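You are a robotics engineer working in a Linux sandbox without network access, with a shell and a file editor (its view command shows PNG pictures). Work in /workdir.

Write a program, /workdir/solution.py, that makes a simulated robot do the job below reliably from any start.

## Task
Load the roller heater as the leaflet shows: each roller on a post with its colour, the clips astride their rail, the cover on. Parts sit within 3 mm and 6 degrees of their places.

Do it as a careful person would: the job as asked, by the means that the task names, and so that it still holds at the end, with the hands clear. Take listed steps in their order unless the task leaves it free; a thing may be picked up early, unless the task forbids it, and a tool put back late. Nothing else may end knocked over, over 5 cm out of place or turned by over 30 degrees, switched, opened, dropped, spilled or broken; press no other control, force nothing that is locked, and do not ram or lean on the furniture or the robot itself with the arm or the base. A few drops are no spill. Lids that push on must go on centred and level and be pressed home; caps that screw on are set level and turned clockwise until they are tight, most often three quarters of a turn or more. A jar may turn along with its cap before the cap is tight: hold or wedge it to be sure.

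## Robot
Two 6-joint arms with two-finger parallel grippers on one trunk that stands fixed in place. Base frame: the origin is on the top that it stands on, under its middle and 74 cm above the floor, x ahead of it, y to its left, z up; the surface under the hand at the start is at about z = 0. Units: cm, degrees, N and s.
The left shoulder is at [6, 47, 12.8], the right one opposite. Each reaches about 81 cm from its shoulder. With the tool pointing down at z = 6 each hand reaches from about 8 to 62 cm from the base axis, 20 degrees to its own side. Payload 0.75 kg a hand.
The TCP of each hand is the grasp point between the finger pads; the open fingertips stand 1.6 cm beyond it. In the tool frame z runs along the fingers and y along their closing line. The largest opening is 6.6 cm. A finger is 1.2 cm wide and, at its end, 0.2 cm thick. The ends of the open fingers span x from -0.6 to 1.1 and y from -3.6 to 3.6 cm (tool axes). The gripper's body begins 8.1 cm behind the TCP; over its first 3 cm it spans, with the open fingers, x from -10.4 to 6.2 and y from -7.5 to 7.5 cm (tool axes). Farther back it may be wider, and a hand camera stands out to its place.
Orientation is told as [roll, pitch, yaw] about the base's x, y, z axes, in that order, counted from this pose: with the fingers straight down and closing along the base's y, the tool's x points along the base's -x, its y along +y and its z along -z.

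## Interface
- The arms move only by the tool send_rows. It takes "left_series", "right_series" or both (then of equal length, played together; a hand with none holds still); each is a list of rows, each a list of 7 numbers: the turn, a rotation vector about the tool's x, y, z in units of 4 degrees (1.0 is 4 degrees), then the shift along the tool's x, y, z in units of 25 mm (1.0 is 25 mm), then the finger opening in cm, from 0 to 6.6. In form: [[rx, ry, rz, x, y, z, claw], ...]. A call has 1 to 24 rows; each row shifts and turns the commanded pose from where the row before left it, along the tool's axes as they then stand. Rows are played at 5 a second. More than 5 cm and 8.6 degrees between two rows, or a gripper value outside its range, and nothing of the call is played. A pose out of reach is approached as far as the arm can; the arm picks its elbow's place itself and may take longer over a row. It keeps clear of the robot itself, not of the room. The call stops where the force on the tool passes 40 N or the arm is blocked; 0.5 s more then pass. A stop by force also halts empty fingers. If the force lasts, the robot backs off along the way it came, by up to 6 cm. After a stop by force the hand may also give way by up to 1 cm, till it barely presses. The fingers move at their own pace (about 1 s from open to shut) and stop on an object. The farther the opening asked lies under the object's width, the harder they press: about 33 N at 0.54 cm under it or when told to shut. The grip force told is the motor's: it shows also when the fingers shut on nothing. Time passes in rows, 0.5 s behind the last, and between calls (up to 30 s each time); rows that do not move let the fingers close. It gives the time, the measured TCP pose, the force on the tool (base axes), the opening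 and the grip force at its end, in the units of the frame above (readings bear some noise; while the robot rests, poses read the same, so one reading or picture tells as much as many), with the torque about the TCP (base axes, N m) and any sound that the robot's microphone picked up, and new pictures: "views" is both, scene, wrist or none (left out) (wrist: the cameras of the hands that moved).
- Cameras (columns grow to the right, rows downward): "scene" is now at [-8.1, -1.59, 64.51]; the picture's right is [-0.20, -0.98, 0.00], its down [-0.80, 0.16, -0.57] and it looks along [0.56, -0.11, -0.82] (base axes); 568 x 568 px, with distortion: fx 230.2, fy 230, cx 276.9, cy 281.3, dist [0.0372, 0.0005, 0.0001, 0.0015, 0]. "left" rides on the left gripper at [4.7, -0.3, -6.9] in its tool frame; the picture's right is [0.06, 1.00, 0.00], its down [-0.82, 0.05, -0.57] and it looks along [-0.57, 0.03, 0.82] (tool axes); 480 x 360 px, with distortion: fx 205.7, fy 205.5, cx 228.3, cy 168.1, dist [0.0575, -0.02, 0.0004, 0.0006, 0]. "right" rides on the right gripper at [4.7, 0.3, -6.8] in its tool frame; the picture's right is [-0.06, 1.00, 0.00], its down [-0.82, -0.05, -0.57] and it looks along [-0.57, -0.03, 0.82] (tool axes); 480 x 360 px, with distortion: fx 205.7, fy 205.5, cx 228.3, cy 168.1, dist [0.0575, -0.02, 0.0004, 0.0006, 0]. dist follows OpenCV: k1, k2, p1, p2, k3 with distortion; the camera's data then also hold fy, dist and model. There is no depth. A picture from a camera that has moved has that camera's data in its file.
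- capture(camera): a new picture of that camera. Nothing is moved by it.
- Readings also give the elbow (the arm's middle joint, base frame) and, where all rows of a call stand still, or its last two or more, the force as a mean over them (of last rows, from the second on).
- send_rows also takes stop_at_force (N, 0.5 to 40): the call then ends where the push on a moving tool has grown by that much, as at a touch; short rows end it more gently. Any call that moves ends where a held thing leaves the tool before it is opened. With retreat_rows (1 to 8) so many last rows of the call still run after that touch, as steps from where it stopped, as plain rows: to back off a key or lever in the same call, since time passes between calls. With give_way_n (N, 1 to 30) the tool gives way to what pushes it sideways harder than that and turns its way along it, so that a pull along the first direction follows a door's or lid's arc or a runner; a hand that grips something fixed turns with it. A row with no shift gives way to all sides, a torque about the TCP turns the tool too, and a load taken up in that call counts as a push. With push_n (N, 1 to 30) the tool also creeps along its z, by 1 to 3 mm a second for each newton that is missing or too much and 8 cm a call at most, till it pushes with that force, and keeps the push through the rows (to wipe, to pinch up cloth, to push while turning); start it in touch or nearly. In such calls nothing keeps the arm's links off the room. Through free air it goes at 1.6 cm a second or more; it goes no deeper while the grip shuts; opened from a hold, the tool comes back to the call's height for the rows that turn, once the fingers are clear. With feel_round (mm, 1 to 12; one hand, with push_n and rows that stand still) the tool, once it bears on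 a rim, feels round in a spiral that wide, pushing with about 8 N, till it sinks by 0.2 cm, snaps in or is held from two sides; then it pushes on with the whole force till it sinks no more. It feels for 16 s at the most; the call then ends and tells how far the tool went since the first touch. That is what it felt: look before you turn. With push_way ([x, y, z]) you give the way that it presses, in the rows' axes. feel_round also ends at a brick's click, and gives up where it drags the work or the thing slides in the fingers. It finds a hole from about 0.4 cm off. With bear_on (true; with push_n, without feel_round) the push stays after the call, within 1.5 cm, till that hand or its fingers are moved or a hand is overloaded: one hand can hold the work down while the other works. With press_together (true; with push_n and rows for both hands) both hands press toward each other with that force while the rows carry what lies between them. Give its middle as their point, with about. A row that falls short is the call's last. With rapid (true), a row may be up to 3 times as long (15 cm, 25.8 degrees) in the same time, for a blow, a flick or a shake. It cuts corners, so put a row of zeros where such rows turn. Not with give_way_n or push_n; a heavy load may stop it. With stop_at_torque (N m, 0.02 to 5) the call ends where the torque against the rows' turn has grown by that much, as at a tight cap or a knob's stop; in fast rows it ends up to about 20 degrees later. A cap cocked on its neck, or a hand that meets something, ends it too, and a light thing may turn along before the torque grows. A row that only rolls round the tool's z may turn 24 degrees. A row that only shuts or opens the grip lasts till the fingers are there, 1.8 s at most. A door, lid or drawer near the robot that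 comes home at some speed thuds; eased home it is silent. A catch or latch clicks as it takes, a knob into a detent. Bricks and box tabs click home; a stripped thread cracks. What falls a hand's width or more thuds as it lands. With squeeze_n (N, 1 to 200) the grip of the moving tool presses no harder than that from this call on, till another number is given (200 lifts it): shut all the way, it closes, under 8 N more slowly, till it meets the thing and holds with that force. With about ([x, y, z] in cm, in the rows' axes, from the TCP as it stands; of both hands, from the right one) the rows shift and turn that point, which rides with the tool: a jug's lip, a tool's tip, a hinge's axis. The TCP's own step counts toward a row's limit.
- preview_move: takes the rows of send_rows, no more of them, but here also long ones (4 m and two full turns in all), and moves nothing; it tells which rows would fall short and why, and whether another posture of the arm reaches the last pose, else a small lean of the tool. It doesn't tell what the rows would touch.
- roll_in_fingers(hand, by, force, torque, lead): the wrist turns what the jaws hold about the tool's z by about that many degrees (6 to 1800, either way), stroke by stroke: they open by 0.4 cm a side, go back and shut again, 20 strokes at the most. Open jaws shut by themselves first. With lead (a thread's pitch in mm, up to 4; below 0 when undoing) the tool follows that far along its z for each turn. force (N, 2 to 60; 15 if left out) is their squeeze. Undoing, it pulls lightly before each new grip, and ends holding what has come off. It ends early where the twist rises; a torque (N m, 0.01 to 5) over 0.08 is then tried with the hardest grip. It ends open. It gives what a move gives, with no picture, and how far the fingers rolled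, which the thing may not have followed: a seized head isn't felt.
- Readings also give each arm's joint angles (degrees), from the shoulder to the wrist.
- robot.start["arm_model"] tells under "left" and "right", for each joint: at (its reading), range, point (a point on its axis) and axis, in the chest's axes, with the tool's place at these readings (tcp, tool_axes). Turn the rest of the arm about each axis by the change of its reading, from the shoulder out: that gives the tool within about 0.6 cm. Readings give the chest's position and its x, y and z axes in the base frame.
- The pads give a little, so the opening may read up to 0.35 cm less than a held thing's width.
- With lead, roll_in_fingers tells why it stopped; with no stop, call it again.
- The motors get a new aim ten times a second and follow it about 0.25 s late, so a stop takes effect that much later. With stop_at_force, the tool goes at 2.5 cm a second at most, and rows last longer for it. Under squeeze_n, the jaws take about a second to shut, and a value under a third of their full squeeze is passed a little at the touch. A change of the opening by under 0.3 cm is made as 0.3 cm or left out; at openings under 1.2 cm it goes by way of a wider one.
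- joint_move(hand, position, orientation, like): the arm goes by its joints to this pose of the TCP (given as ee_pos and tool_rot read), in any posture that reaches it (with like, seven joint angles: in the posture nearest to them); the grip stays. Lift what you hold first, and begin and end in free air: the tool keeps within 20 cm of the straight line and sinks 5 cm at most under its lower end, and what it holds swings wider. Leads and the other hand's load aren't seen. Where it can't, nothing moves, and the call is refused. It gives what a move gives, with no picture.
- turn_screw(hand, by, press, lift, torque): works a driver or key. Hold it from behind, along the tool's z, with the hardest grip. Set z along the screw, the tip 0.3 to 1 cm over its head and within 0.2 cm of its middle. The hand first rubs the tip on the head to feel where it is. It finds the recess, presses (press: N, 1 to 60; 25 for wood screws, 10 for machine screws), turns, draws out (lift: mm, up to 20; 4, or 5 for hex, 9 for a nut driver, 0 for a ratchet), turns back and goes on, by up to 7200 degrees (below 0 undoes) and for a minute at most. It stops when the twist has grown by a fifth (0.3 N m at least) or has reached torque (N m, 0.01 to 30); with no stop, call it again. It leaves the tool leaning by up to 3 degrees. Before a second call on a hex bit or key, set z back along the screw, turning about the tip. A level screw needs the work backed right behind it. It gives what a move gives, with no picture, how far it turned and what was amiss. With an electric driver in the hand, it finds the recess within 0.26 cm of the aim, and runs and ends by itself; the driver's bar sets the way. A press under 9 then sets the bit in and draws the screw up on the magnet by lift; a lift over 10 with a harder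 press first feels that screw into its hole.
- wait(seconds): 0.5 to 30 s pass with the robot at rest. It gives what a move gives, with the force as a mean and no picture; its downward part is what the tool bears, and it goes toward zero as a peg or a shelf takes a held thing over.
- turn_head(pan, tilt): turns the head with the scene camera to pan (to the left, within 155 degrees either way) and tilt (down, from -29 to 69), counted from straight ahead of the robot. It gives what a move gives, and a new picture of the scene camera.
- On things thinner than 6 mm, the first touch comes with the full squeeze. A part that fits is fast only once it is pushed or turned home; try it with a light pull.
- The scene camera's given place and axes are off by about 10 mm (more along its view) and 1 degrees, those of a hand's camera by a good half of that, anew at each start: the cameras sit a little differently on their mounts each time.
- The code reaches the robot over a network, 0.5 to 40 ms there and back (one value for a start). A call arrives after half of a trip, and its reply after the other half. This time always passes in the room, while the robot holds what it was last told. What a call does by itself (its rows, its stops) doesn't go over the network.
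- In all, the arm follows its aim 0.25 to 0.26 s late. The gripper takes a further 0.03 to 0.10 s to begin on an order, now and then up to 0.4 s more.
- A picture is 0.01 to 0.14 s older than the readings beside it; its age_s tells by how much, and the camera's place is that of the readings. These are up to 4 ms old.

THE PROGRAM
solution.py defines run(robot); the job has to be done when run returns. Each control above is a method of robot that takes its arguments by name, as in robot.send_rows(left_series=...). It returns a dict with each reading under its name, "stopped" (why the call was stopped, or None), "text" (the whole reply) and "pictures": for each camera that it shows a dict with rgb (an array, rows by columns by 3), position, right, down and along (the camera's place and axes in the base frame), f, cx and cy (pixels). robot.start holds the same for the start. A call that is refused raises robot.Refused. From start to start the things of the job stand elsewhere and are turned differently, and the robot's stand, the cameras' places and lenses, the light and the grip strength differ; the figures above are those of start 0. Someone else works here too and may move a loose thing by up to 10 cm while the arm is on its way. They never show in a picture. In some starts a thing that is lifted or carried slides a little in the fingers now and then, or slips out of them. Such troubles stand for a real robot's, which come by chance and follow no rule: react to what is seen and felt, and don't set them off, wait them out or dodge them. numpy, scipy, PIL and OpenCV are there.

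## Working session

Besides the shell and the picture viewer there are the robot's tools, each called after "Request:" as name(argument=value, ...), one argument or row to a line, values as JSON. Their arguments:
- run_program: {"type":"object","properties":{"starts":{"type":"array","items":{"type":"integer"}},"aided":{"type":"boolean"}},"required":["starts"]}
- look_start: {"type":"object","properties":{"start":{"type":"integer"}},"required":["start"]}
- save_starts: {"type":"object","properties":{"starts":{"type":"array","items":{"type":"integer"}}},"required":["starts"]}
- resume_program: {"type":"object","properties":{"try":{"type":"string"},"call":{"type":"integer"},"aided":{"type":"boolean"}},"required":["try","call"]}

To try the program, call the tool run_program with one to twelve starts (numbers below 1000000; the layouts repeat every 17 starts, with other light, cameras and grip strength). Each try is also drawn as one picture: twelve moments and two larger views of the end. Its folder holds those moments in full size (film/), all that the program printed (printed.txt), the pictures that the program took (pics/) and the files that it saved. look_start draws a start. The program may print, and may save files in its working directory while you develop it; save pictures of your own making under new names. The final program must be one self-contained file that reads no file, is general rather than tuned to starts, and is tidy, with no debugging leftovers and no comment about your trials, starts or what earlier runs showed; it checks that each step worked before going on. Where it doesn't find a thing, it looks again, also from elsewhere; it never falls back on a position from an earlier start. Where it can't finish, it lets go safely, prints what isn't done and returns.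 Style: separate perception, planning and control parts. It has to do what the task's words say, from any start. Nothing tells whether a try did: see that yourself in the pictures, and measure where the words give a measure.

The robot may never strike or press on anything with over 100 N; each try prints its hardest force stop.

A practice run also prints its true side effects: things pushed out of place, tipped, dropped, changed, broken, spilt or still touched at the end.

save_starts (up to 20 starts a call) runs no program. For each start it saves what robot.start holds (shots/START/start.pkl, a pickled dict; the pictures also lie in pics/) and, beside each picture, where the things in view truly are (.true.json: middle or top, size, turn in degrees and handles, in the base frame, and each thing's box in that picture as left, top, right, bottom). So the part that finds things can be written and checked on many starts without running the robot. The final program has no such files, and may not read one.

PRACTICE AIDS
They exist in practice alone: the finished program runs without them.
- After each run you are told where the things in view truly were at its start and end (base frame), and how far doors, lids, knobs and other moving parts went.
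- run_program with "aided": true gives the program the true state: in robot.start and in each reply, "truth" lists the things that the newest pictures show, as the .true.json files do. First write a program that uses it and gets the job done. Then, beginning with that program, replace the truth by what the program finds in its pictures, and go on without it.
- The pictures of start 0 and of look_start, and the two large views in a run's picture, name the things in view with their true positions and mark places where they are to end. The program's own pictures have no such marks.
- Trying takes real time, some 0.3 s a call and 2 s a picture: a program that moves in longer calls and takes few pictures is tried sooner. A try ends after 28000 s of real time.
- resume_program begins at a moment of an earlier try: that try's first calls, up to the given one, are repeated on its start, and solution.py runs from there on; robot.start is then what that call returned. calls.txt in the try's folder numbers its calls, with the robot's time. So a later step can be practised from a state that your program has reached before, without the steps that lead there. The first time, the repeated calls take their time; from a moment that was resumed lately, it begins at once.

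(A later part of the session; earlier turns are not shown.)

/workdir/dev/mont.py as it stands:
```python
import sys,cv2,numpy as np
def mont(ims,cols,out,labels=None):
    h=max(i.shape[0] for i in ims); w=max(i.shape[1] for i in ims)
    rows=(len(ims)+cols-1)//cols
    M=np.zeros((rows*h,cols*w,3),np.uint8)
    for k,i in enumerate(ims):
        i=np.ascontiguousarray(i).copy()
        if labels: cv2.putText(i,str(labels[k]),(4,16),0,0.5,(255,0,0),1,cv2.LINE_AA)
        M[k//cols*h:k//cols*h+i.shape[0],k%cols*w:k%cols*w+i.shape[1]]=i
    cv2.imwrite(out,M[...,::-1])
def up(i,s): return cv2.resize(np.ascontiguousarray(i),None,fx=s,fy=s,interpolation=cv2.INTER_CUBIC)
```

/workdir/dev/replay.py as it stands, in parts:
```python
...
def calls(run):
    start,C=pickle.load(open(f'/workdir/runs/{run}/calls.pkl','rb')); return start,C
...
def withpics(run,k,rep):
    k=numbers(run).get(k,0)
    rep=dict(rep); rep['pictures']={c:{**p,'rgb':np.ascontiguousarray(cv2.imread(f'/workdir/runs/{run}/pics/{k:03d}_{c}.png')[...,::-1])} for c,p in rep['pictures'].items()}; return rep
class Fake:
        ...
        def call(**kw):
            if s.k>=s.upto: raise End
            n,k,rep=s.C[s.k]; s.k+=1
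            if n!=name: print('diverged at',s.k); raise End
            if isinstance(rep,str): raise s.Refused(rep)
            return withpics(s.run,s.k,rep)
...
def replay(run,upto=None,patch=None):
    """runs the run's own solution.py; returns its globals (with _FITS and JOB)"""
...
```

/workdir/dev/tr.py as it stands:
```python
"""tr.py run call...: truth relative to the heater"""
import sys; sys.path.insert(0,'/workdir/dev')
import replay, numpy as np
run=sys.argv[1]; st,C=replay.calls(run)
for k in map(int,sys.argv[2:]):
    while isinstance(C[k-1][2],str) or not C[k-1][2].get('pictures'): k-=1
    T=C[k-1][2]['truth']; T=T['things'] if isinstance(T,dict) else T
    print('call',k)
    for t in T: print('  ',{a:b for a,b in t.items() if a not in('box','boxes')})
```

View /workdir/tmp/a.png

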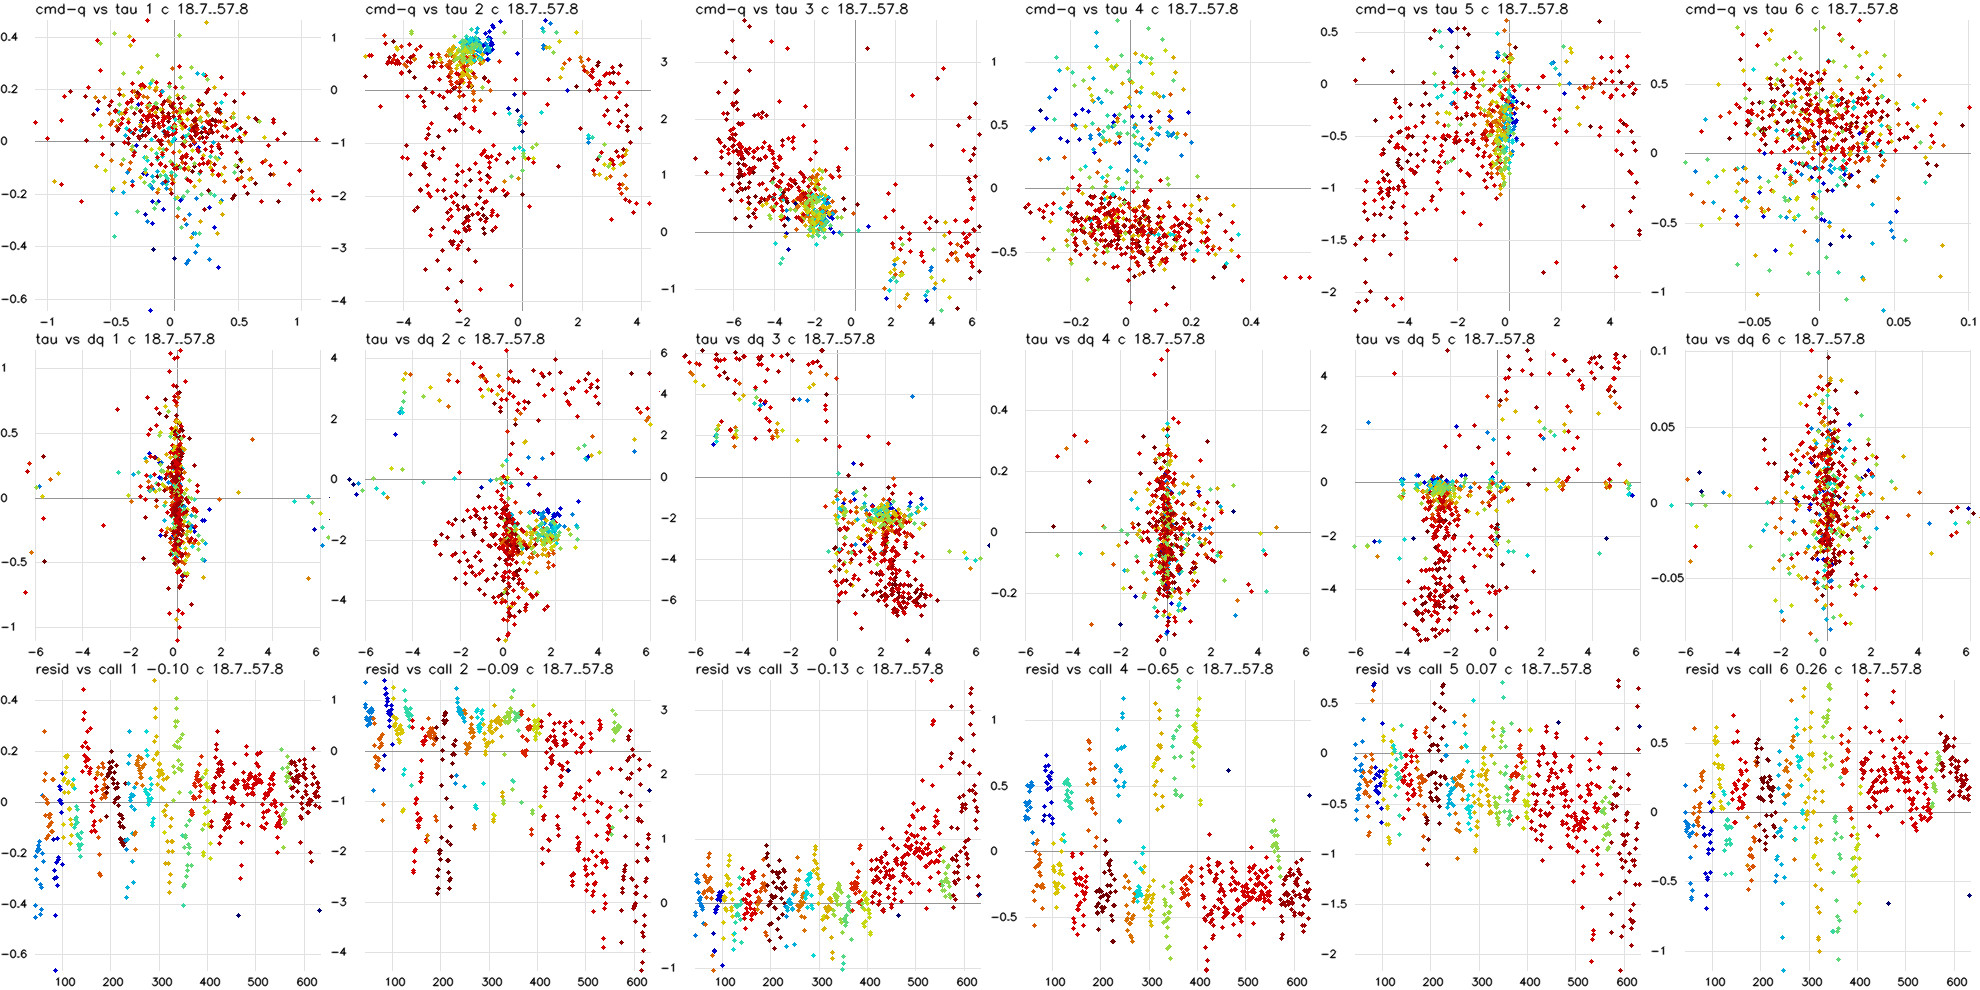

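```bash
cd /workdir && awk '$1>=631' runs/012_start7/trace.txt | cut -c1-165 | sed 's/  */ /g'; python3 dev/tr.py 012_start7 661 668 690 705 | grep -v " roller'" | cut -c1-150
```

```text
 631 go l [22.47 -4.51 14.01] miss [-0.8 -0.3 -0.2] [0.08 -0.38 0.49] bias [-0.14 0.39 0.00] F [-8 24 -8] w 2.85
 631 PLAN ('right', 'clip', '[26.8 -41.5 -0.1]', 'grasp', 1, 'slot', 10, '[10.4 -4.5 5.0]', 'cost 2.2')
 631 PARK
 633 go l [23.95 44.95 26.09] miss [0.7 -0.1 -0.1] [0.05 0.05 -0.09] bias [0.00 0.00 0.00] F [8 -2 4] w 2.85
 633 PICK
 634 go r [25.05 -41.55 15.35] miss [-0.9 -0.3 -0.1] [0.14 0.11 0.05] bias [0.00 0.00 0.00] F [0 -1 5] w 3.41
 635 find clip 121/141 s0.88 at [26.92 -41.52 0.02] yaw -88.9 tilt 0.2 d [0.0 0.2 1.7][0.06 0.08 0.13] sd [0.01 0.05 0.12]
 636 go r [26.61 -41.61 15.31] miss [-1.0 -0.3 -0.1] [0.31 0.09 0.21] bias [0.00 0.00 0.00] F [-8 -1 -4] w 3.41
 637 go r [26.93 -41.40 11.52] miss [-0.1 0.2 0.7] [-0.02 -0.12 -0.17] bias [0.31 0.09 0.21] F [-1 -2 5] w 3.41
 638 go r [26.98 -41.45 9.45] miss [0.1 0.3 0.2] [-0.07 -0.07 0.01] bias [0.30 0.01 0.04] F [-0 2 6] w 3.41
 639 go r [26.93 -41.50 8.38] miss [0.0 0.3 0.1] [-0.01 -0.02 0.04] bias [0.26 -0.04 0.05] F [-0 2 5] w 3.41
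 640 go r [27.03 -41.52 7.76] miss [0.3 -0.2 -0.0] [-0.12 -0.00 0.02] bias [0.25 -0.05 0.09] F [-0 0 6] w 3.41
 641 go r [26.92 -41.52 7.22] miss [0.3 -0.1 -0.2] [0.00 0.00 -0.06] bias [0.17 -0.05 0.11] F [0 -1 6] w 3.41
 642 go r [26.88 -41.53 6.65] miss [0.2 -0.1 -0.2] [0.04 0.02 -0.03] bias [0.17 -0.05 0.05] F [-0 0 6] w 3.41
 643 go r [26.88 -41.51 6.15] miss [0.2 -0.1 -0.2] [0.04 -0.01 -0.10] bias [0.19 -0.04 0.02] F [0 0 6] w 3.41
 644 go r [26.96 -41.45 5.78] miss [0.1 -0.2 0.2] [-0.04 -0.07 0.11] bias [0.22 -0.04 -0.07] F [0 -1 6] w 3.41
 644 lowered, left -0.11 miss [-0.04 -0.07]
 645 find clip 104/134 s0.89 at [26.70 -41.53 0.45] yaw -89.7 tilt 0.1 d [0.1 -0.0 -0.8][0.01 -0.22 0.44] sd [0.01 0.02 0.04]
 646 go r [26.72 -41.47 5.24] miss [0.1 0.2 -0.0] [-0.01 -0.06 -0.09] bias [0.19 -0.09 0.03] F [0 -1 6] w 3.41
 647 go r [26.65 -41.48 4.69] miss [0.0 0.3 -0.0] [0.06 -0.05 -0.05] bias [0.18 -0.14 -0.05] F [0 -1 7] w 3.41
 648 go r [26.77 -41.43 4.20] miss [0.0 0.3 -0.2] [-0.07 -0.10 0.06] bias [0.22 -0.17 -0.10] F [1 -1 6] w 3.41
 648 lowered, left -0.06 miss [-0.07 -0.10]
 649 fingers 0.0 -> 1.7
 650 go r [26.50 -41.63 13.39] miss [-0.5 -0.2 -0.3] [0.20 0.10 0.11] bias [0.17 -0.24 0.00] F [2 1 -7] w 1.69
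 650 SEAT
 651 go r [22.05 -9.24 13.62] miss [0.3 0.4 0.2] [-0.06 0.24 -0.12] bias [0.00 0.00 0.00] F [-4 -10 -5] w 1.69
 652 fit clip 74/95 s0.88 at [22.04 -9.06 13.92] yaw -89.2 tilt 2.7 d [2.1 1.1 -0.1][-0.07 0.06 0.27] sd [0.02 0.03 0.04]
 652 fit heater 178/191 s0.00 at [26.34 1.41 0.05] yaw -89.0 tilt 0.1 d [0.1 0.0 -0.1][0.08 0.06 0.05] sd [0.02 0.02 0.03]
 653 go r [22.02 -8.92 11.87] miss [-0.4 -0.1 -0.3] [-0.00 -0.15 -0.19] bias [-0.06 0.24 -0.12] F [0 2 5] w 1.69
 654 go r [22.01 -8.89 10.59] miss [-0.2 -0.3 -0.2] [0.01 -0.18 0.07] bias [-0.06 0.13 -0.31] F [0 1 5] w 1.69
 655 go r [21.93 -9.04 9.85] miss [-0.1 -0.4 -0.2] [0.09 -0.03 0.14] bias [-0.05 0.00 -0.24] F [1 2 5] w 1.69
 656 go r [22.07 -9.03 9.25] miss [-0.0 -0.1 0.7] [-0.06 -0.05 0.00] bias [0.01 -0.02 -0.10] F [1 2 5] w 1.69
 657 go r [22.09 -9.07 8.56] miss [-0.2 0.1 0.4] [-0.08 -0.00 0.09] bias [-0.03 -0.05 -0.10] F [1 2 4] w 1.69
 658 go r [22.07 -9.16 8.03] miss [-0.0 0.0 0.1] [-0.05 0.08 -0.07] bias [-0.09 -0.05 -0.01] F [1 2 5] w 1.69
 659 go r [22.09 -9.13 7.90] miss [0.1 0.0 0.1] [-0.07 0.06 0.04] bias [-0.12 0.00 -0.08] F [0 1 6] w 1.69
 659 lowered, left -0.04 miss [-0.07 0.06]
 660 fit clip 79/94 s0.86 at [22.06 -9.14 7.90] yaw -88.5 tilt 0.3 d [0.1 0.3 0.6][-0.01 -0.01 0.02] sd [0.02 0.02 0.04]
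 660 fit heater 131/159 s0.00 at [26.31 1.40 0.04] yaw -89.0 tilt 0.1 d [0.0 0.1 0.0][0.01 -0.02 0.04] sd [0.02 0.02 0.05]
 661 go r [21.91 -9.08 7.36] miss [-0.0 0.0 -0.1] [0.09 -0.01 -0.06] bias [-0.17 0.05 -0.04] F [1 1 5] w 1.69
 662 go r [21.89 -9.00 6.91] miss [-0.3 0.0 -0.2] [0.11 -0.10 -0.16] bias [-0.11 0.04 -0.10] F [0 2 8] w 1.69
 663 go r [22.03 -8.96 6.65] miss [-0.7 0.2 -0.1] [-0.04 -0.13 -0.24] bias [-0.04 -0.03 -0.26] F [-2 -2 9] w 1.61
 664 go r [22.03 -8.98 6.51] miss [-0.7 0.3 -0.2] [-0.03 -0.11 -0.10] bias [-0.06 -0.12 -0.49] F [1 3 12] w 1.61
 665 go r [22.02 -9.04 6.41] miss [-0.6 0.2 -0.1] [-0.03 -0.05 0.00] bias [-0.08 -0.20 -0.59] F [-2 -2 5] w 1.61
 665 lowered, left -0.00 miss [-0.03 -0.05]
 666 go r [22.02 -9.01 5.98] miss [-0.4 0.1 -0.0] [-0.02 -0.08 -0.17] bias [-0.10 -0.24 -0.59] F [1 3 12] w 1.61
 667 go r [22.00 -9.01 5.34] miss [-0.5 0.1 -0.1] [-0.00 -0.09 0.04] bias [-0.11 -0.30 -0.76] F [0 5 12] w 1.61
 668 go r [22.04 -9.03 4.96] miss [-0.5 0.2 0.2] [-0.04 -0.06 -0.04] bias [-0.11 -0.36 -0.71] F [1 4 13] w 1.61
 668 lowered, left 0.04 miss [-0.04 -0.06]
 669 fit clip 64/97 s0.78 at [21.87 -9.08 5.22] yaw -88.6 tilt 2.0 d [-2.2 -0.2 0.6][0.03 -0.16 0.29] sd [0.02 0.03 0.04]
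 669 fit heater 105/139 s0.00 at [26.29 1.38 0.03] yaw -89.0 tilt 0.1 d [0.1 0.1 -0.0][0.01 -0.02 0.03] sd [0.02 0.03 0.05]
 670 fingers 2.31 -> 2.3
 671 go r [22.04 -9.69 14.27] miss [1.5 -0.4 0.0] [0.12 0.57 0.23] bias [-0.14 -0.40 0.00] F [1 0 -6] w 2.31
 671 PLAN ('right', 'clip', '[26.7 -35.4 0.1]', 'grasp', 0, 'slot', 11, '[10.4 -1.5 5.0]', 'cost 1.5')
 671 PICK
 672 go r [26.46 -35.27 15.69] miss [-0.7 0.2 -0.3] [0.26 -0.10 -0.29] bias [0.00 0.00 0.00] F [8 5 1] w 3.41
 673 find clip 123/151 s0.83 at [26.74 -35.51 0.06] yaw 91.7 tilt 0.2 d [-0.0 -0.2 2.0][-0.13 -0.02 -0.05] sd [0.01 0.03 0.13]
 674 go r [26.46 -35.48 15.60] miss [-0.7 0.0 0.1] [0.28 -0.02 -0.25] bias [0.00 0.00 0.00] F [7 5 4] w 3.41
 675 go r [26.81 -35.44 11.46] miss [-0.3 -0.2 0.0] [-0.07 -0.07 -0.02] bias [0.28 -0.02 -0.25] F [0 1 6] w 3.41
 676 go r [26.80 -35.47 9.40] miss [-0.1 -0.4 0.0] [-0.06 -0.03 -0.04] bias [0.23 -0.07 -0.27] F [-0 1 6] w 3.41
 677 go r [26.79 -35.51 8.23] miss [-0.3 -0.0 -0.0] [-0.05 0.00 0.11] bias [0.19 -0.10 -0.31] F [-0 0 5] w 3.41
 678 go r [26.78 -35.57 7.59] miss [0.1 -0.0 -0.1] [-0.04 0.06 0.04] bias [0.15 -0.09 -0.21] F [1 -1 6] w 3.41
 679 go r [26.78 -35.57 6.92] miss [0.1 -0.0 -0.1] [-0.04 0.06 0.07] bias [0.13 -0.05 -0.17] F [1 -0 6] w 3.41
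 680 go r [26.69 -35.58 6.34] miss [0.2 -0.0 -0.1] [0.05 0.08 -0.03] bias [0.10 -0.01 -0.10] F [1 -1 5] w 3.41
 681 go r [26.72 -35.47 5.80] miss [0.2 -0.0 -0.1] [0.02 -0.04 -0.04] bias [0.13 0.04 -0.13] F [2 -1 5] w 3.41
 681 lowered, left 0.04 miss [0.02 -0.04]
 682 find clip 110/138 s0.91 at [26.67 -35.53 0.46] yaw 90.3 tilt 0.2 d [-0.0 0.2 -1.4][-0.02 0.07 0.40] sd [0.01 0.02 0.04]
 683 go r [26.73 -35.43 5.13] miss [0.1 -0.0 0.3] [-0.06 -0.10 0.02] bias [0.14 0.02 -0.16] F [1 0 6] w 3.41
 684 go r [26.58 -35.51 4.51] miss [0.1 -0.0 0.2] [0.09 -0.01 0.02] bias [0.10 -0.05 -0.14] F [-0 2 6] w 3.41
 685 go r [26.64 -35.47 4.22] miss [0.1 -0.0 0.3] [0.03 -0.06 0.04] bias [0.16 -0.06 -0.12] F [-0 0 7] w 3.41
 685 lowered, left -0.04 miss [0.03 -0.06]
 686 fingers 0.0 -> 1.7
 687 go r [26.68 -35.65 13.62] miss [0.1 0.1 -0.1] [-0.01 0.12 -0.12] bias [0.18 -0.11 0.00] F [2 1 -6] w 1.68
 687 SEAT
 688 go r [24.91 -9.05 13.65] miss [0.1 -0.3 0.2] [0.07 0.01 -0.15] bias [0.00 0.00 0.00] F [-6 -12 -5] w 1.68
 689 fit clip 68/83 s0.94 at [24.95 -8.88 13.90] yaw -88.8 tilt 1.9 d [1.4 1.6 0.1][-0.10 0.06 0.25] sd [0.02 0.02 0.05]
 689 fit heater 190/214 s0.00 at [26.28 1.41 0.04] yaw -89.0 tilt 0.1 d [-0.1 0.1 0.0][-0.02 -0.02 0.04] sd [0.02 0.02 0.03]
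 690 go r [25.16 -8.93 11.76] miss [-0.1 0.3 -0.1] [-0.19 -0.09 -0.10] bias [0.07 0.01 -0.15] F [0 3 4] w 1.68
 691 go r [25.10 -9.10 10.43] miss [0.0 0.2 -0.2] [-0.13 0.07 0.16] bias [-0.07 -0.06 -0.25] F [-1 2 5] w 1.68
 692 go r [25.12 -9.10 9.91] miss [0.0 0.3 -0.1] [-0.15 0.07 -0.09] bias [-0.16 -0.00 -0.09] F [1 2 4] w 1.68
 693 go r [24.94 -9.05 9.21] miss [0.0 0.2 -0.1] [0.03 0.02 0.10] bias [-0.26 0.05 -0.18] F [2 2 4] w 1.68
 694 go r [24.93 -8.98 8.65] miss [-0.2 0.2 0.1] [0.03 -0.05 -0.04] bias [-0.24 0.06 -0.08] F [1 2 5] w 1.68
 695 go r [24.86 -9.11 8.06] miss [-0.2 0.2 0.1] [0.11 0.08 -0.01] bias [-0.22 0.03 -0.11] F [0 2 5] w 1.68
 696 go r [24.85 -9.10 7.79] miss [0.0 0.1 0.1] [0.11 0.07 0.12] bias [-0.14 0.09 -0.12] F [-2 -2 3] w 1.68
 696 lowered, left -0.12 miss [0.11 0.07]
 697 fit clip 67/85 s0.80 at [24.84 -9.09 7.74] yaw -88.7 tilt 0.6 d [0.8 -0.0 0.4][0.01 0.03 0.00] sd [0.02 0.02 0.05]
 697 fit heater 107/132 s0.00 at [26.26 1.41 0.02] yaw -89.0 tilt 0.1 d [0.0 0.1 0.0][-0.00 -0.02 0.02] sd [0.02 0.02 0.06]
 698 go r [24.81 -8.95 7.25] miss [0.0 0.1 -0.2] [0.14 -0.07 -0.11] bias [-0.06 0.14 0.00] F [-1 0 4] w 1.68
 699 go r [24.91 -8.92 6.83] miss [-0.3 0.1 -0.3] [0.03 -0.10 -0.19] bias [0.03 0.09 -0.11] F [3 5 9] w 1.66
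 700 go r [24.94 -8.86 6.66] miss [-0.7 -0.0 0.0] [0.01 -0.17 -0.26] bias [0.06 0.02 -0.30] F [3 5 13] w 1.6
 701 go r [25.03 -8.93 6.47] miss [-0.7 -0.0 0.2] [-0.08 -0.10 -0.07] bias [0.06 -0.10 -0.56] F [3 5 14] w 1.57
 701 lowered, left 0.07 miss [-0.08 -0.10]
 702 go r [24.99 -8.93 6.07] miss [-0.9 0.1 0.3] [-0.05 -0.09 -0.20] bias [0.00 -0.17 -0.63] F [1 4 14] w 1.57
 703 go r [25.03 -8.97 5.57] miss [-0.9 0.3 0.1] [-0.09 -0.06 -0.10] bias [-0.03 -0.23 -0.82] F [1 1 12] w 1.56
 704 go r [25.01 -8.98 5.04] miss [-0.6 0.1 -0.0] [-0.06 -0.04 -0.07] bias [-0.09 -0.27 -0.92] F [2 4 14] w 1.56
 705 go r [24.99 -9.03 4.83] miss [-0.4 0.2 0.0] [-0.04 0.00 0.07] bias [-0.14 -0.30 -0.99] F [0 -1 11] w 1.56
 705 lowered, left -0.07 miss [-0.04 0.00]
 706 fit clip 37/80 s0.51 at [24.89 -9.05 5.08] yaw -88.6 tilt 1.5 d [-1.6 -0.0 0.4][0.02 -0.10 0.26] sd [0.04 0.04 0.06]
 706 fit heater 110/150 s0.00 at [26.29 1.38 0.03] yaw -89.1 tilt 0.3 d [0.2 0.1 -0.1][0.03 0.03 0.03] sd [0.02 0.02 0.05]
 707 fingers 2.26 -> 2.26
 708 go r [24.70 -9.31 14.31] miss [1.7 -0.8 0.3] [0.23 0.27 0.19] bias [-0.17 -0.30 0.00] F [0 -0 -5] w 2.26
 708 PLAN ('right', 'clip', '[29.8 -29.6 0.3]', 'grasp', 1, 'slot', 12, '[10.4 1.5 5.0]', 'cost 0.9')
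 708 PICK
 709 go r [29.13 -31.15 15.56] miss [-0.4 -0.1 0.1] [0.26 -0.01 -0.16] bias [0.00 0.00 0.00] F [10 7 0] w 3.46
 710 find clip 115/152 s0.72 at [29.73 -29.48 0.14] yaw -11.8 tilt 0.0 d [0.0 -0.0 1.7][-0.06 0.12 -0.15] sd [0.01 0.05 0.13]
 711 go r [29.51 -29.47 15.36] miss [-0.5 -0.3 0.1] [0.23 -0.01 -0.11] bias [0.00 0.00 0.00] F [-6 -6 -3] w 3.46
 712 go r [29.88 -29.22 11.63] miss [-0.2 -0.1 -0.1] [-0.15 -0.26 -0.34] bias [0.23 -0.01 -0.11] F [1 -0 5] w 3.46
 713 go r [29.65 -29.40 9.32] miss [-0.0 0.0 -0.5] [0.08 -0.08 0.11] bias [0.12 -0.19 -0.45] F [0 1 4] w 3.46
 714 go r [29.67 -29.49 8.28] miss [0.0 -0.0 -0.3] [0.06 0.01 -0.00] bias [0.18 -0.25 -0.33] F [1 1 5] w 3.46
 715 go r [29.71 -29.45 7.57] miss [0.0 -0.0 -0.1] [0.02 -0.03 0.11] bias [0.22 -0.24 -0.34] F [-0 1 5] w 3.46
 716 go r [29.75 -29.47 7.02] miss [0.1 -0.0 0.0] [-0.02 -0.01 -0.05] bias [0.23 -0.26 -0.22] F [0 1 6] w 3.46
 717 go r [29.77 -29.50 6.38] miss [0.1 0.0 0.1] [-0.03 0.02 0.04] bias [0.22 -0.27 -0.27] F [1 1 5] w 3.46
 718 go r [29.72 -29.52 5.80] miss [0.1 0.0 0.3] [0.01 0.04 -0.02] bias [0.20 -0.25 -0.23] F [0 1 6] w 3.46
 718 lowered, left 0.06 miss [0.01 0.04]
 719 find clip 108/138 s0.75 at [29.71 -29.55 0.48] yaw -13.9 tilt 0.2 d [0.1 -0.1 -2.1][-0.01 -0.08 0.34] sd [0.01 0.02 0.04]
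 720 go r [29.72 -29.53 5.13] miss [0.1 -0.1 0.2] [-0.01 -0.02 0.04] bias [0.20 -0.22 -0.25] F [2 -1 6] w 3.46
 721 go r [29.66 -29.63 4.63] miss [0.1 0.0 0.3] [0.04 0.07 -0.10] bias [0.20 -0.24 -0.21] F [2 1 6] w 3.46
 722 go r [29.74 -29.53 4.24] miss [-0.2 -0.0 -0.4] [-0.03 -0.03 0.04] bias [0.23 -0.19 -0.31] F [1 1 5] w 3.46
 722 lowered, left -0.04 miss [-0.03 -0.03]
 723 fingers 0.0 -> 1.76
 724 go r [29.68 -29.83 13.73] miss [0.3 0.3 0.3] [0.02 0.28 -0.23] bias [0.20 -0.20 0.00] F [1 0 -8] w 1.73
 724 SEAT
 725 go r [27.80 -9.11 13.56] miss [0.2 0.1 -0.3] [0.15 0.12 -0.06] bias [0.00 0.00 0.00] F [-5 -12 -5] w 1.73
 726 fit clip 83/99 s0.93 at [27.81 -9.14 13.79] yaw -89.4 tilt 1.4 d [0.7 -0.9 -0.3][0.07 -0.03 0.20] sd [0.02 0.02 0.04]
 726 fit heater 99/108 s0.00 at [26.32 1.43 0.03] yaw -89.0 tilt 0.0 d [-0.0 0.0 0.1][-0.05 0.03 0.03] sd [0.02 0.04 0.05]
 727 go r [28.05 -8.75 11.61] miss [0.0 0.1 0.2] [-0.06 -0.20 -0.00] bias [0.15 0.12 -0.06] F [-0 1 4] w 1.73
 728 go r [28.03 -8.95 10.45] miss [0.0 -0.0 0.1] [-0.04 0.00 0.07] bias [0.11 -0.02 -0.06] F [0 2 5] w 1.73
 729 go r [28.02 -9.02 9.95] miss [-0.2 -0.1 0.2] [-0.03 0.07 -0.10] bias [0.08 -0.02 0.01] F [1 3 6] w 1.73
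 730 go r [28.06 -8.96 9.38] miss [-0.2 -0.2 0.2] [-0.07 0.01 -0.03] bias [0.06 0.03 -0.09] F [0 2 6] w 1.73
 731 go r [28.06 -9.03 8.85] miss [0.0 0.1 0.2] [-0.07 0.08 -0.07] bias [0.01 0.04 -0.12] F [2 2 4] w 1.73
 732 go r [28.00 -8.98 8.28] miss [0.0 0.1 0.3] [-0.01 0.03 -0.03] bias [-0.04 0.10 -0.19] F [2 2 6] w 1.73
 733 go r [28.01 -8.94 7.78] miss [-0.1 0.1 0.2] [-0.02 -0.01 0.15] bias [-0.05 0.12 -0.22] F [2 2 5] w 1.73
 733 lowered, left -0.15 miss [-0.02 -0.01]
 734 fit clip 79/96 s0.94 at [27.94 -8.98 7.66] yaw -89.3 tilt 0.2 d [0.1 -0.3 -0.2][0.01 -0.01 0.04] sd [0.02 0.02 0.04]
 734 fit heater 30/34 s0.00 at [26.26 1.41 -0.04] yaw -88.9 tilt 0.0 d [-0.0 0.0 0.1][0.02 -0.05 -0.04] sd [0.03 0.08 0.08]
 735 go r [27.86 -8.93 7.10] miss [0.0 0.0 -0.5] [0.10 -0.03 -0.04] bias [-0.06 0.12 -0.06] F [0 1 6] w 1.73
 736 go r [27.91 -8.79 6.83] miss [-0.5 0.1 -0.5] [0.05 -0.18 -0.33] bias [0.01 0.09 -0.10] F [0 3 9] w 1.69
 737 go r [28.14 -8.94 6.58] miss [-0.6 0.3 -0.3] [-0.19 -0.03 -0.22] bias [0.04 -0.03 -0.43] F [3 4 16] w 1.62
 738 go r [28.15 -8.93 6.57] miss [-0.7 0.3 -0.0] [-0.20 -0.04 -0.21] bias [-0.09 -0.05 -0.65] F [2 -0 15] w 1.62
 739 go r [28.14 -8.94 6.42] miss [-0.8 0.4 0.5] [-0.19 -0.03 -0.06] bias [-0.23 -0.08 -0.86] F [5 5 19] w 1.62
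 739 lowered, left 0.06 miss [-0.19 -0.03]
 740 go r [28.18 -8.93 6.25] miss [-0.8 0.7 0.5] [-0.22 -0.03 -0.43] bias [-0.36 -0.10 -0.92] F [4 3 19] w 1.62
 741 go r [28.15 -8.96 5.88] miss [-1.0 0.8 0.4] [-0.19 -0.01 -0.24] bias [-0.51 -0.12 -1.35] F [3 0 20] w 1.62
 742 go r [28.10 -9.00 5.34] miss [-0.5 0.5 0.1] [-0.14 0.03 -0.05] bias [-0.65 -0.13 -1.59] F [3 -2 18] w 1.62
 743 go r [28.13 -8.92 5.27] miss [-0.6 0.7 0.0] [-0.17 -0.05 -0.42] bias [-0.75 -0.10 -1.64] F [3 -0 29] w 1.62
 743 lowered, left 0.42 miss [-0.17 -0.05]
 744 go r [26.73 -9.24 8.50] miss [3.4 -2.5 -0.1] [1.22 0.27 1.70] bias [-0.87 -0.14 0.00] F [2 6 -18] w 1.62
 745 go r [26.71 -9.29 10.18] miss [3.6 -2.8 -0.3] [1.25 0.33 0.02] bias [-0.87 -0.14 1.70] F [1 4 -18] w 1.62
 746 fit clip 60/96 s0.61 at [26.69 -9.02 10.52] yaw -89.0 tilt 3.5 d [-0.8 3.5 -0.3][-0.22 -0.07 0.28] sd [0.02 0.04 0.04]
 746 fit heater NONE
 746 find heater NONE
 746 SETBACK the heater is not where it was
 746 PRINT the heater is not where it was
 746 RECOVER
 747 go r [26.66 -9.13 11.83] miss [3.8 -2.8 -0.3] [1.22 0.39 1.67] bias [-0.87 -0.14 0.00] F [0 5 -18] w 1.62
 748 go r [26.73 -9.01 13.43] miss [3.8 -2.8 -0.2] [1.16 0.26 0.07] bias [-0.87 -0.14 1.67] F [2 4 -17] w 1.62
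 748 LOCATE_HEATER
 748 PARK
 749 go r [23.85 -45.05 26.18] miss [-1.2 0.0 -0.0] [0.15 0.05 -0.18] bias [0.00 0.00 0.00] F [7 2 5] w 1.65
 750 find heater NONE
 751 find heater NONE
 752 find heater NONE
 753 find heater NONE
 753 SETBACK the heater is not to be seen
 753 PRINT the heater is not to be seen
 753 RECOVER
 753 LOCATE_HEATER
 754 find heater NONE
 755 find heater NONE
 756 find heater NONE
 757 find heater NONE
 757 SETBACK the heater is not to be seen
 757 PRINT the heater is not to be seen
 757 RECOVER
 757 LOCATE_HEATER
 758 find heater NONE
 759 find heater NONE
 760 find heater NONE
 761 find heater NONE
 761 SETBACK the heater is not to be seen
 761 PRINT the heater is not to be seen
 761 END t 787.0 cpu 46
call 660
   {'name': 'roller heater', 'centre': [26.7, 1.4, 4.8], 'size': [27.0, 15.0, 9.6], 'yaw': -89.0, 'tilt': 0, 'foot_top_z': [0.0, 9.6]}
   {'name': 'roller clip', 'centre': [23.7, -21.7, 2.5], 'size': [2.5, 2.4, 3.8], 'yaw': 87.0, 'tilt': 0, 'foot_top_z': [0.6, 4.4]}
   {'name': 'roller clip', 'centre': [29.9, -29.6, 2.5], 'size': [2.5, 2.4, 3.8], 'yaw': 167.0, 'tilt': 0, 'foot_top_z': [0.6, 4.4]}
   {'name': 'roller clip', 'centre': [26.8, -35.5, 2.5], 'size': [2.5, 2.4, 3.8], 'yaw': -90.0, 'tilt': 0, 'foot_top_z': [0.6, 4.4]}
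   {'name': 'roller clip', 'centre': [22.4, -9.1, 9.8], 'size': [2.5, 2.4, 3.8], 'yaw': -89.0, 'tilt': 0, 'foot_top_z': [7.9, 11.8]}
   {'name': 'clear roller cover', 'centre': [43.4, -32.5, 5.7], 'size': [26.6, 14.6, 10.2], 'yaw': -90.0, 'tilt': 0, 'foot_top_z': [0.6, 10.8]}
call 660
   {'name': 'roller heater', 'centre': [26.7, 1.4, 4.8], 'size': [27.0, 15.0, 9.6], 'yaw': -89.0, 'tilt': 0, 'foot_top_z': [0.0, 9.6]}
   {'name': 'roller clip', 'centre': [23.7, -21.7, 2.5], 'size': [2.5, 2.4, 3.8], 'yaw': 87.0, 'tilt': 0, 'foot_top_z': [0.6, 4.4]}
   {'name': 'roller clip', 'centre': [29.9, -29.6, 2.5], 'size': [2.5, 2.4, 3.8], 'yaw': 167.0, 'tilt': 0, 'foot_top_z': [0.6, 4.4]}
   {'name': 'roller clip', 'centre': [26.8, -35.5, 2.5], 'size': [2.5, 2.4, 3.8], 'yaw': -90.0, 'tilt': 0, 'foot_top_z': [0.6, 4.4]}
   {'name': 'roller clip', 'centre': [22.4, -9.1, 9.8], 'size': [2.5, 2.4, 3.8], 'yaw': -89.0, 'tilt': 0, 'foot_top_z': [7.9, 11.8]}
   {'name': 'clear roller cover', 'centre': [43.4, -32.5, 5.7], 'size': [26.6, 14.6, 10.2], 'yaw': -90.0, 'tilt': 0, 'foot_top_z': [0.6, 10.8]}
call 689
   {'name': 'roller heater', 'centre': [26.7, 1.4, 4.8], 'size': [27.0, 15.0, 9.6], 'yaw': -89.0, 'tilt': 0, 'foot_top_z': [0.0, 9.6]}
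   {'name': 'roller clip', 'centre': [23.7, -21.7, 2.5], 'size': [2.5, 2.4, 3.8], 'yaw': 87.0, 'tilt': 0, 'foot_top_z': [0.6, 4.4]}
   {'name': 'roller clip', 'centre': [29.9, -29.6, 2.5], 'size': [2.5, 2.4, 3.8], 'yaw': 167.0, 'tilt': 0, 'foot_top_z': [0.6, 4.4]}
   {'name': 'roller clip', 'centre': [25.3, -8.9, 15.9], 'size': [2.5, 2.4, 3.8], 'yaw': -90.0, 'tilt': 2, 'foot_top_z': [13.9, 17.8]}
   {'name': 'roller clip', 'centre': [22.4, -9.0, 7.1], 'size': [2.5, 2.4, 3.8], 'yaw': -90.0, 'tilt': 3, 'foot_top_z': [5.1, 9.1]}
   {'name': 'clear roller cover', 'centre': [43.4, -32.5, 5.7], 'size': [26.6, 14.6, 10.2], 'yaw': -90.0, 'tilt': 0, 'foot_top_z': [0.6, 10.8]}
call 697
   {'name': 'roller heater', 'centre': [26.7, 1.4, 4.8], 'size': [27.0, 15.0, 9.6], 'yaw': -89.0, 'tilt': 0, 'foot_top_z': [0.0, 9.6]}
   {'name': 'roller clip', 'centre': [23.7, -21.7, 2.5], 'size': [2.5, 2.4, 3.8], 'yaw': 87.0, 'tilt': 0, 'foot_top_z': [0.6, 4.4]}
   {'name': 'roller clip', 'centre': [29.9, -29.6, 2.5], 'size': [2.5, 2.4, 3.8], 'yaw': 167.0, 'tilt': 0, 'foot_top_z': [0.6, 4.4]}
   {'name': 'roller clip', 'centre': [25.2, -9.1, 9.7], 'size': [2.5, 2.4, 3.8], 'yaw': -90.0, 'tilt': 1, 'foot_top_z': [7.8, 11.6]}
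   {'name': 'roller clip', 'centre': [22.4, -9.0, 7.1], 'size': [2.5, 2.4, 3.8], 'yaw': -90.0, 'tilt': 3, 'foot_top_z': [5.1, 9.1]}
   {'name': 'clear roller cover', 'centre': [43.4, -32.5, 5.7], 'size': [26.6, 14.6, 10.2], 'yaw': -90.0, 'tilt': 0, 'foot_top_z': [0.6, 10.8]}
```

```bash
cd /workdir && cat > dev/raw.py <<'EOF'
"""raw.py run scale call...: the raw pictures of these calls, turned upright; optional crop via env CROP=x0,y0,x1,y1"""
import sys,os; sys.path.insert(0,'/workdir/dev')
import replay, numpy as np, cv2
from mont import mont
run=sys.argv[1]; s=float(sys.argv[2]); ks=list(map(int,sys.argv[3:])); st,C=replay.calls(run); ims=[]
for k in ks:
    for c,p in replay.withpics(run,k,C[k-1][2])['pictures'].items():
        im=p['rgb'] if c=='scene' else p['rgb'][::-1,::-1]
        if os.environ.get('CROP'): a=list(map(int,os.environ['CROP'].split(','))); im=im[a[1]:a[3],a[0]:a[2]]
        ims.append(cv2.resize((255*(im/255)**.8).astype(np.uint8),None,fx=s,fy=s,interpolation=cv2.INTER_CUBIC))
mont(ims,max(1,min(len(ims),1950//ims[0].shape[1])),'/workdir/tmp/a.png',ks)
EOF
CROP=160,130,340,330 python3 dev/raw.py 012_start7 3.4 660 669 697 706 726 746; cat runs/012_start7/printed.txt | cut -c1-300
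```

```text
calls 761 | 440 SETBACK the small green roller is not in the hand as it should be | 461 SETBACK the heater is not where it was | 529 SETBACK the small green roller does not go home | 746 SETBACK the heater is not where it was | 753 SETBACK the heater is not to be seen | 757 SETBACK the heater is not
```

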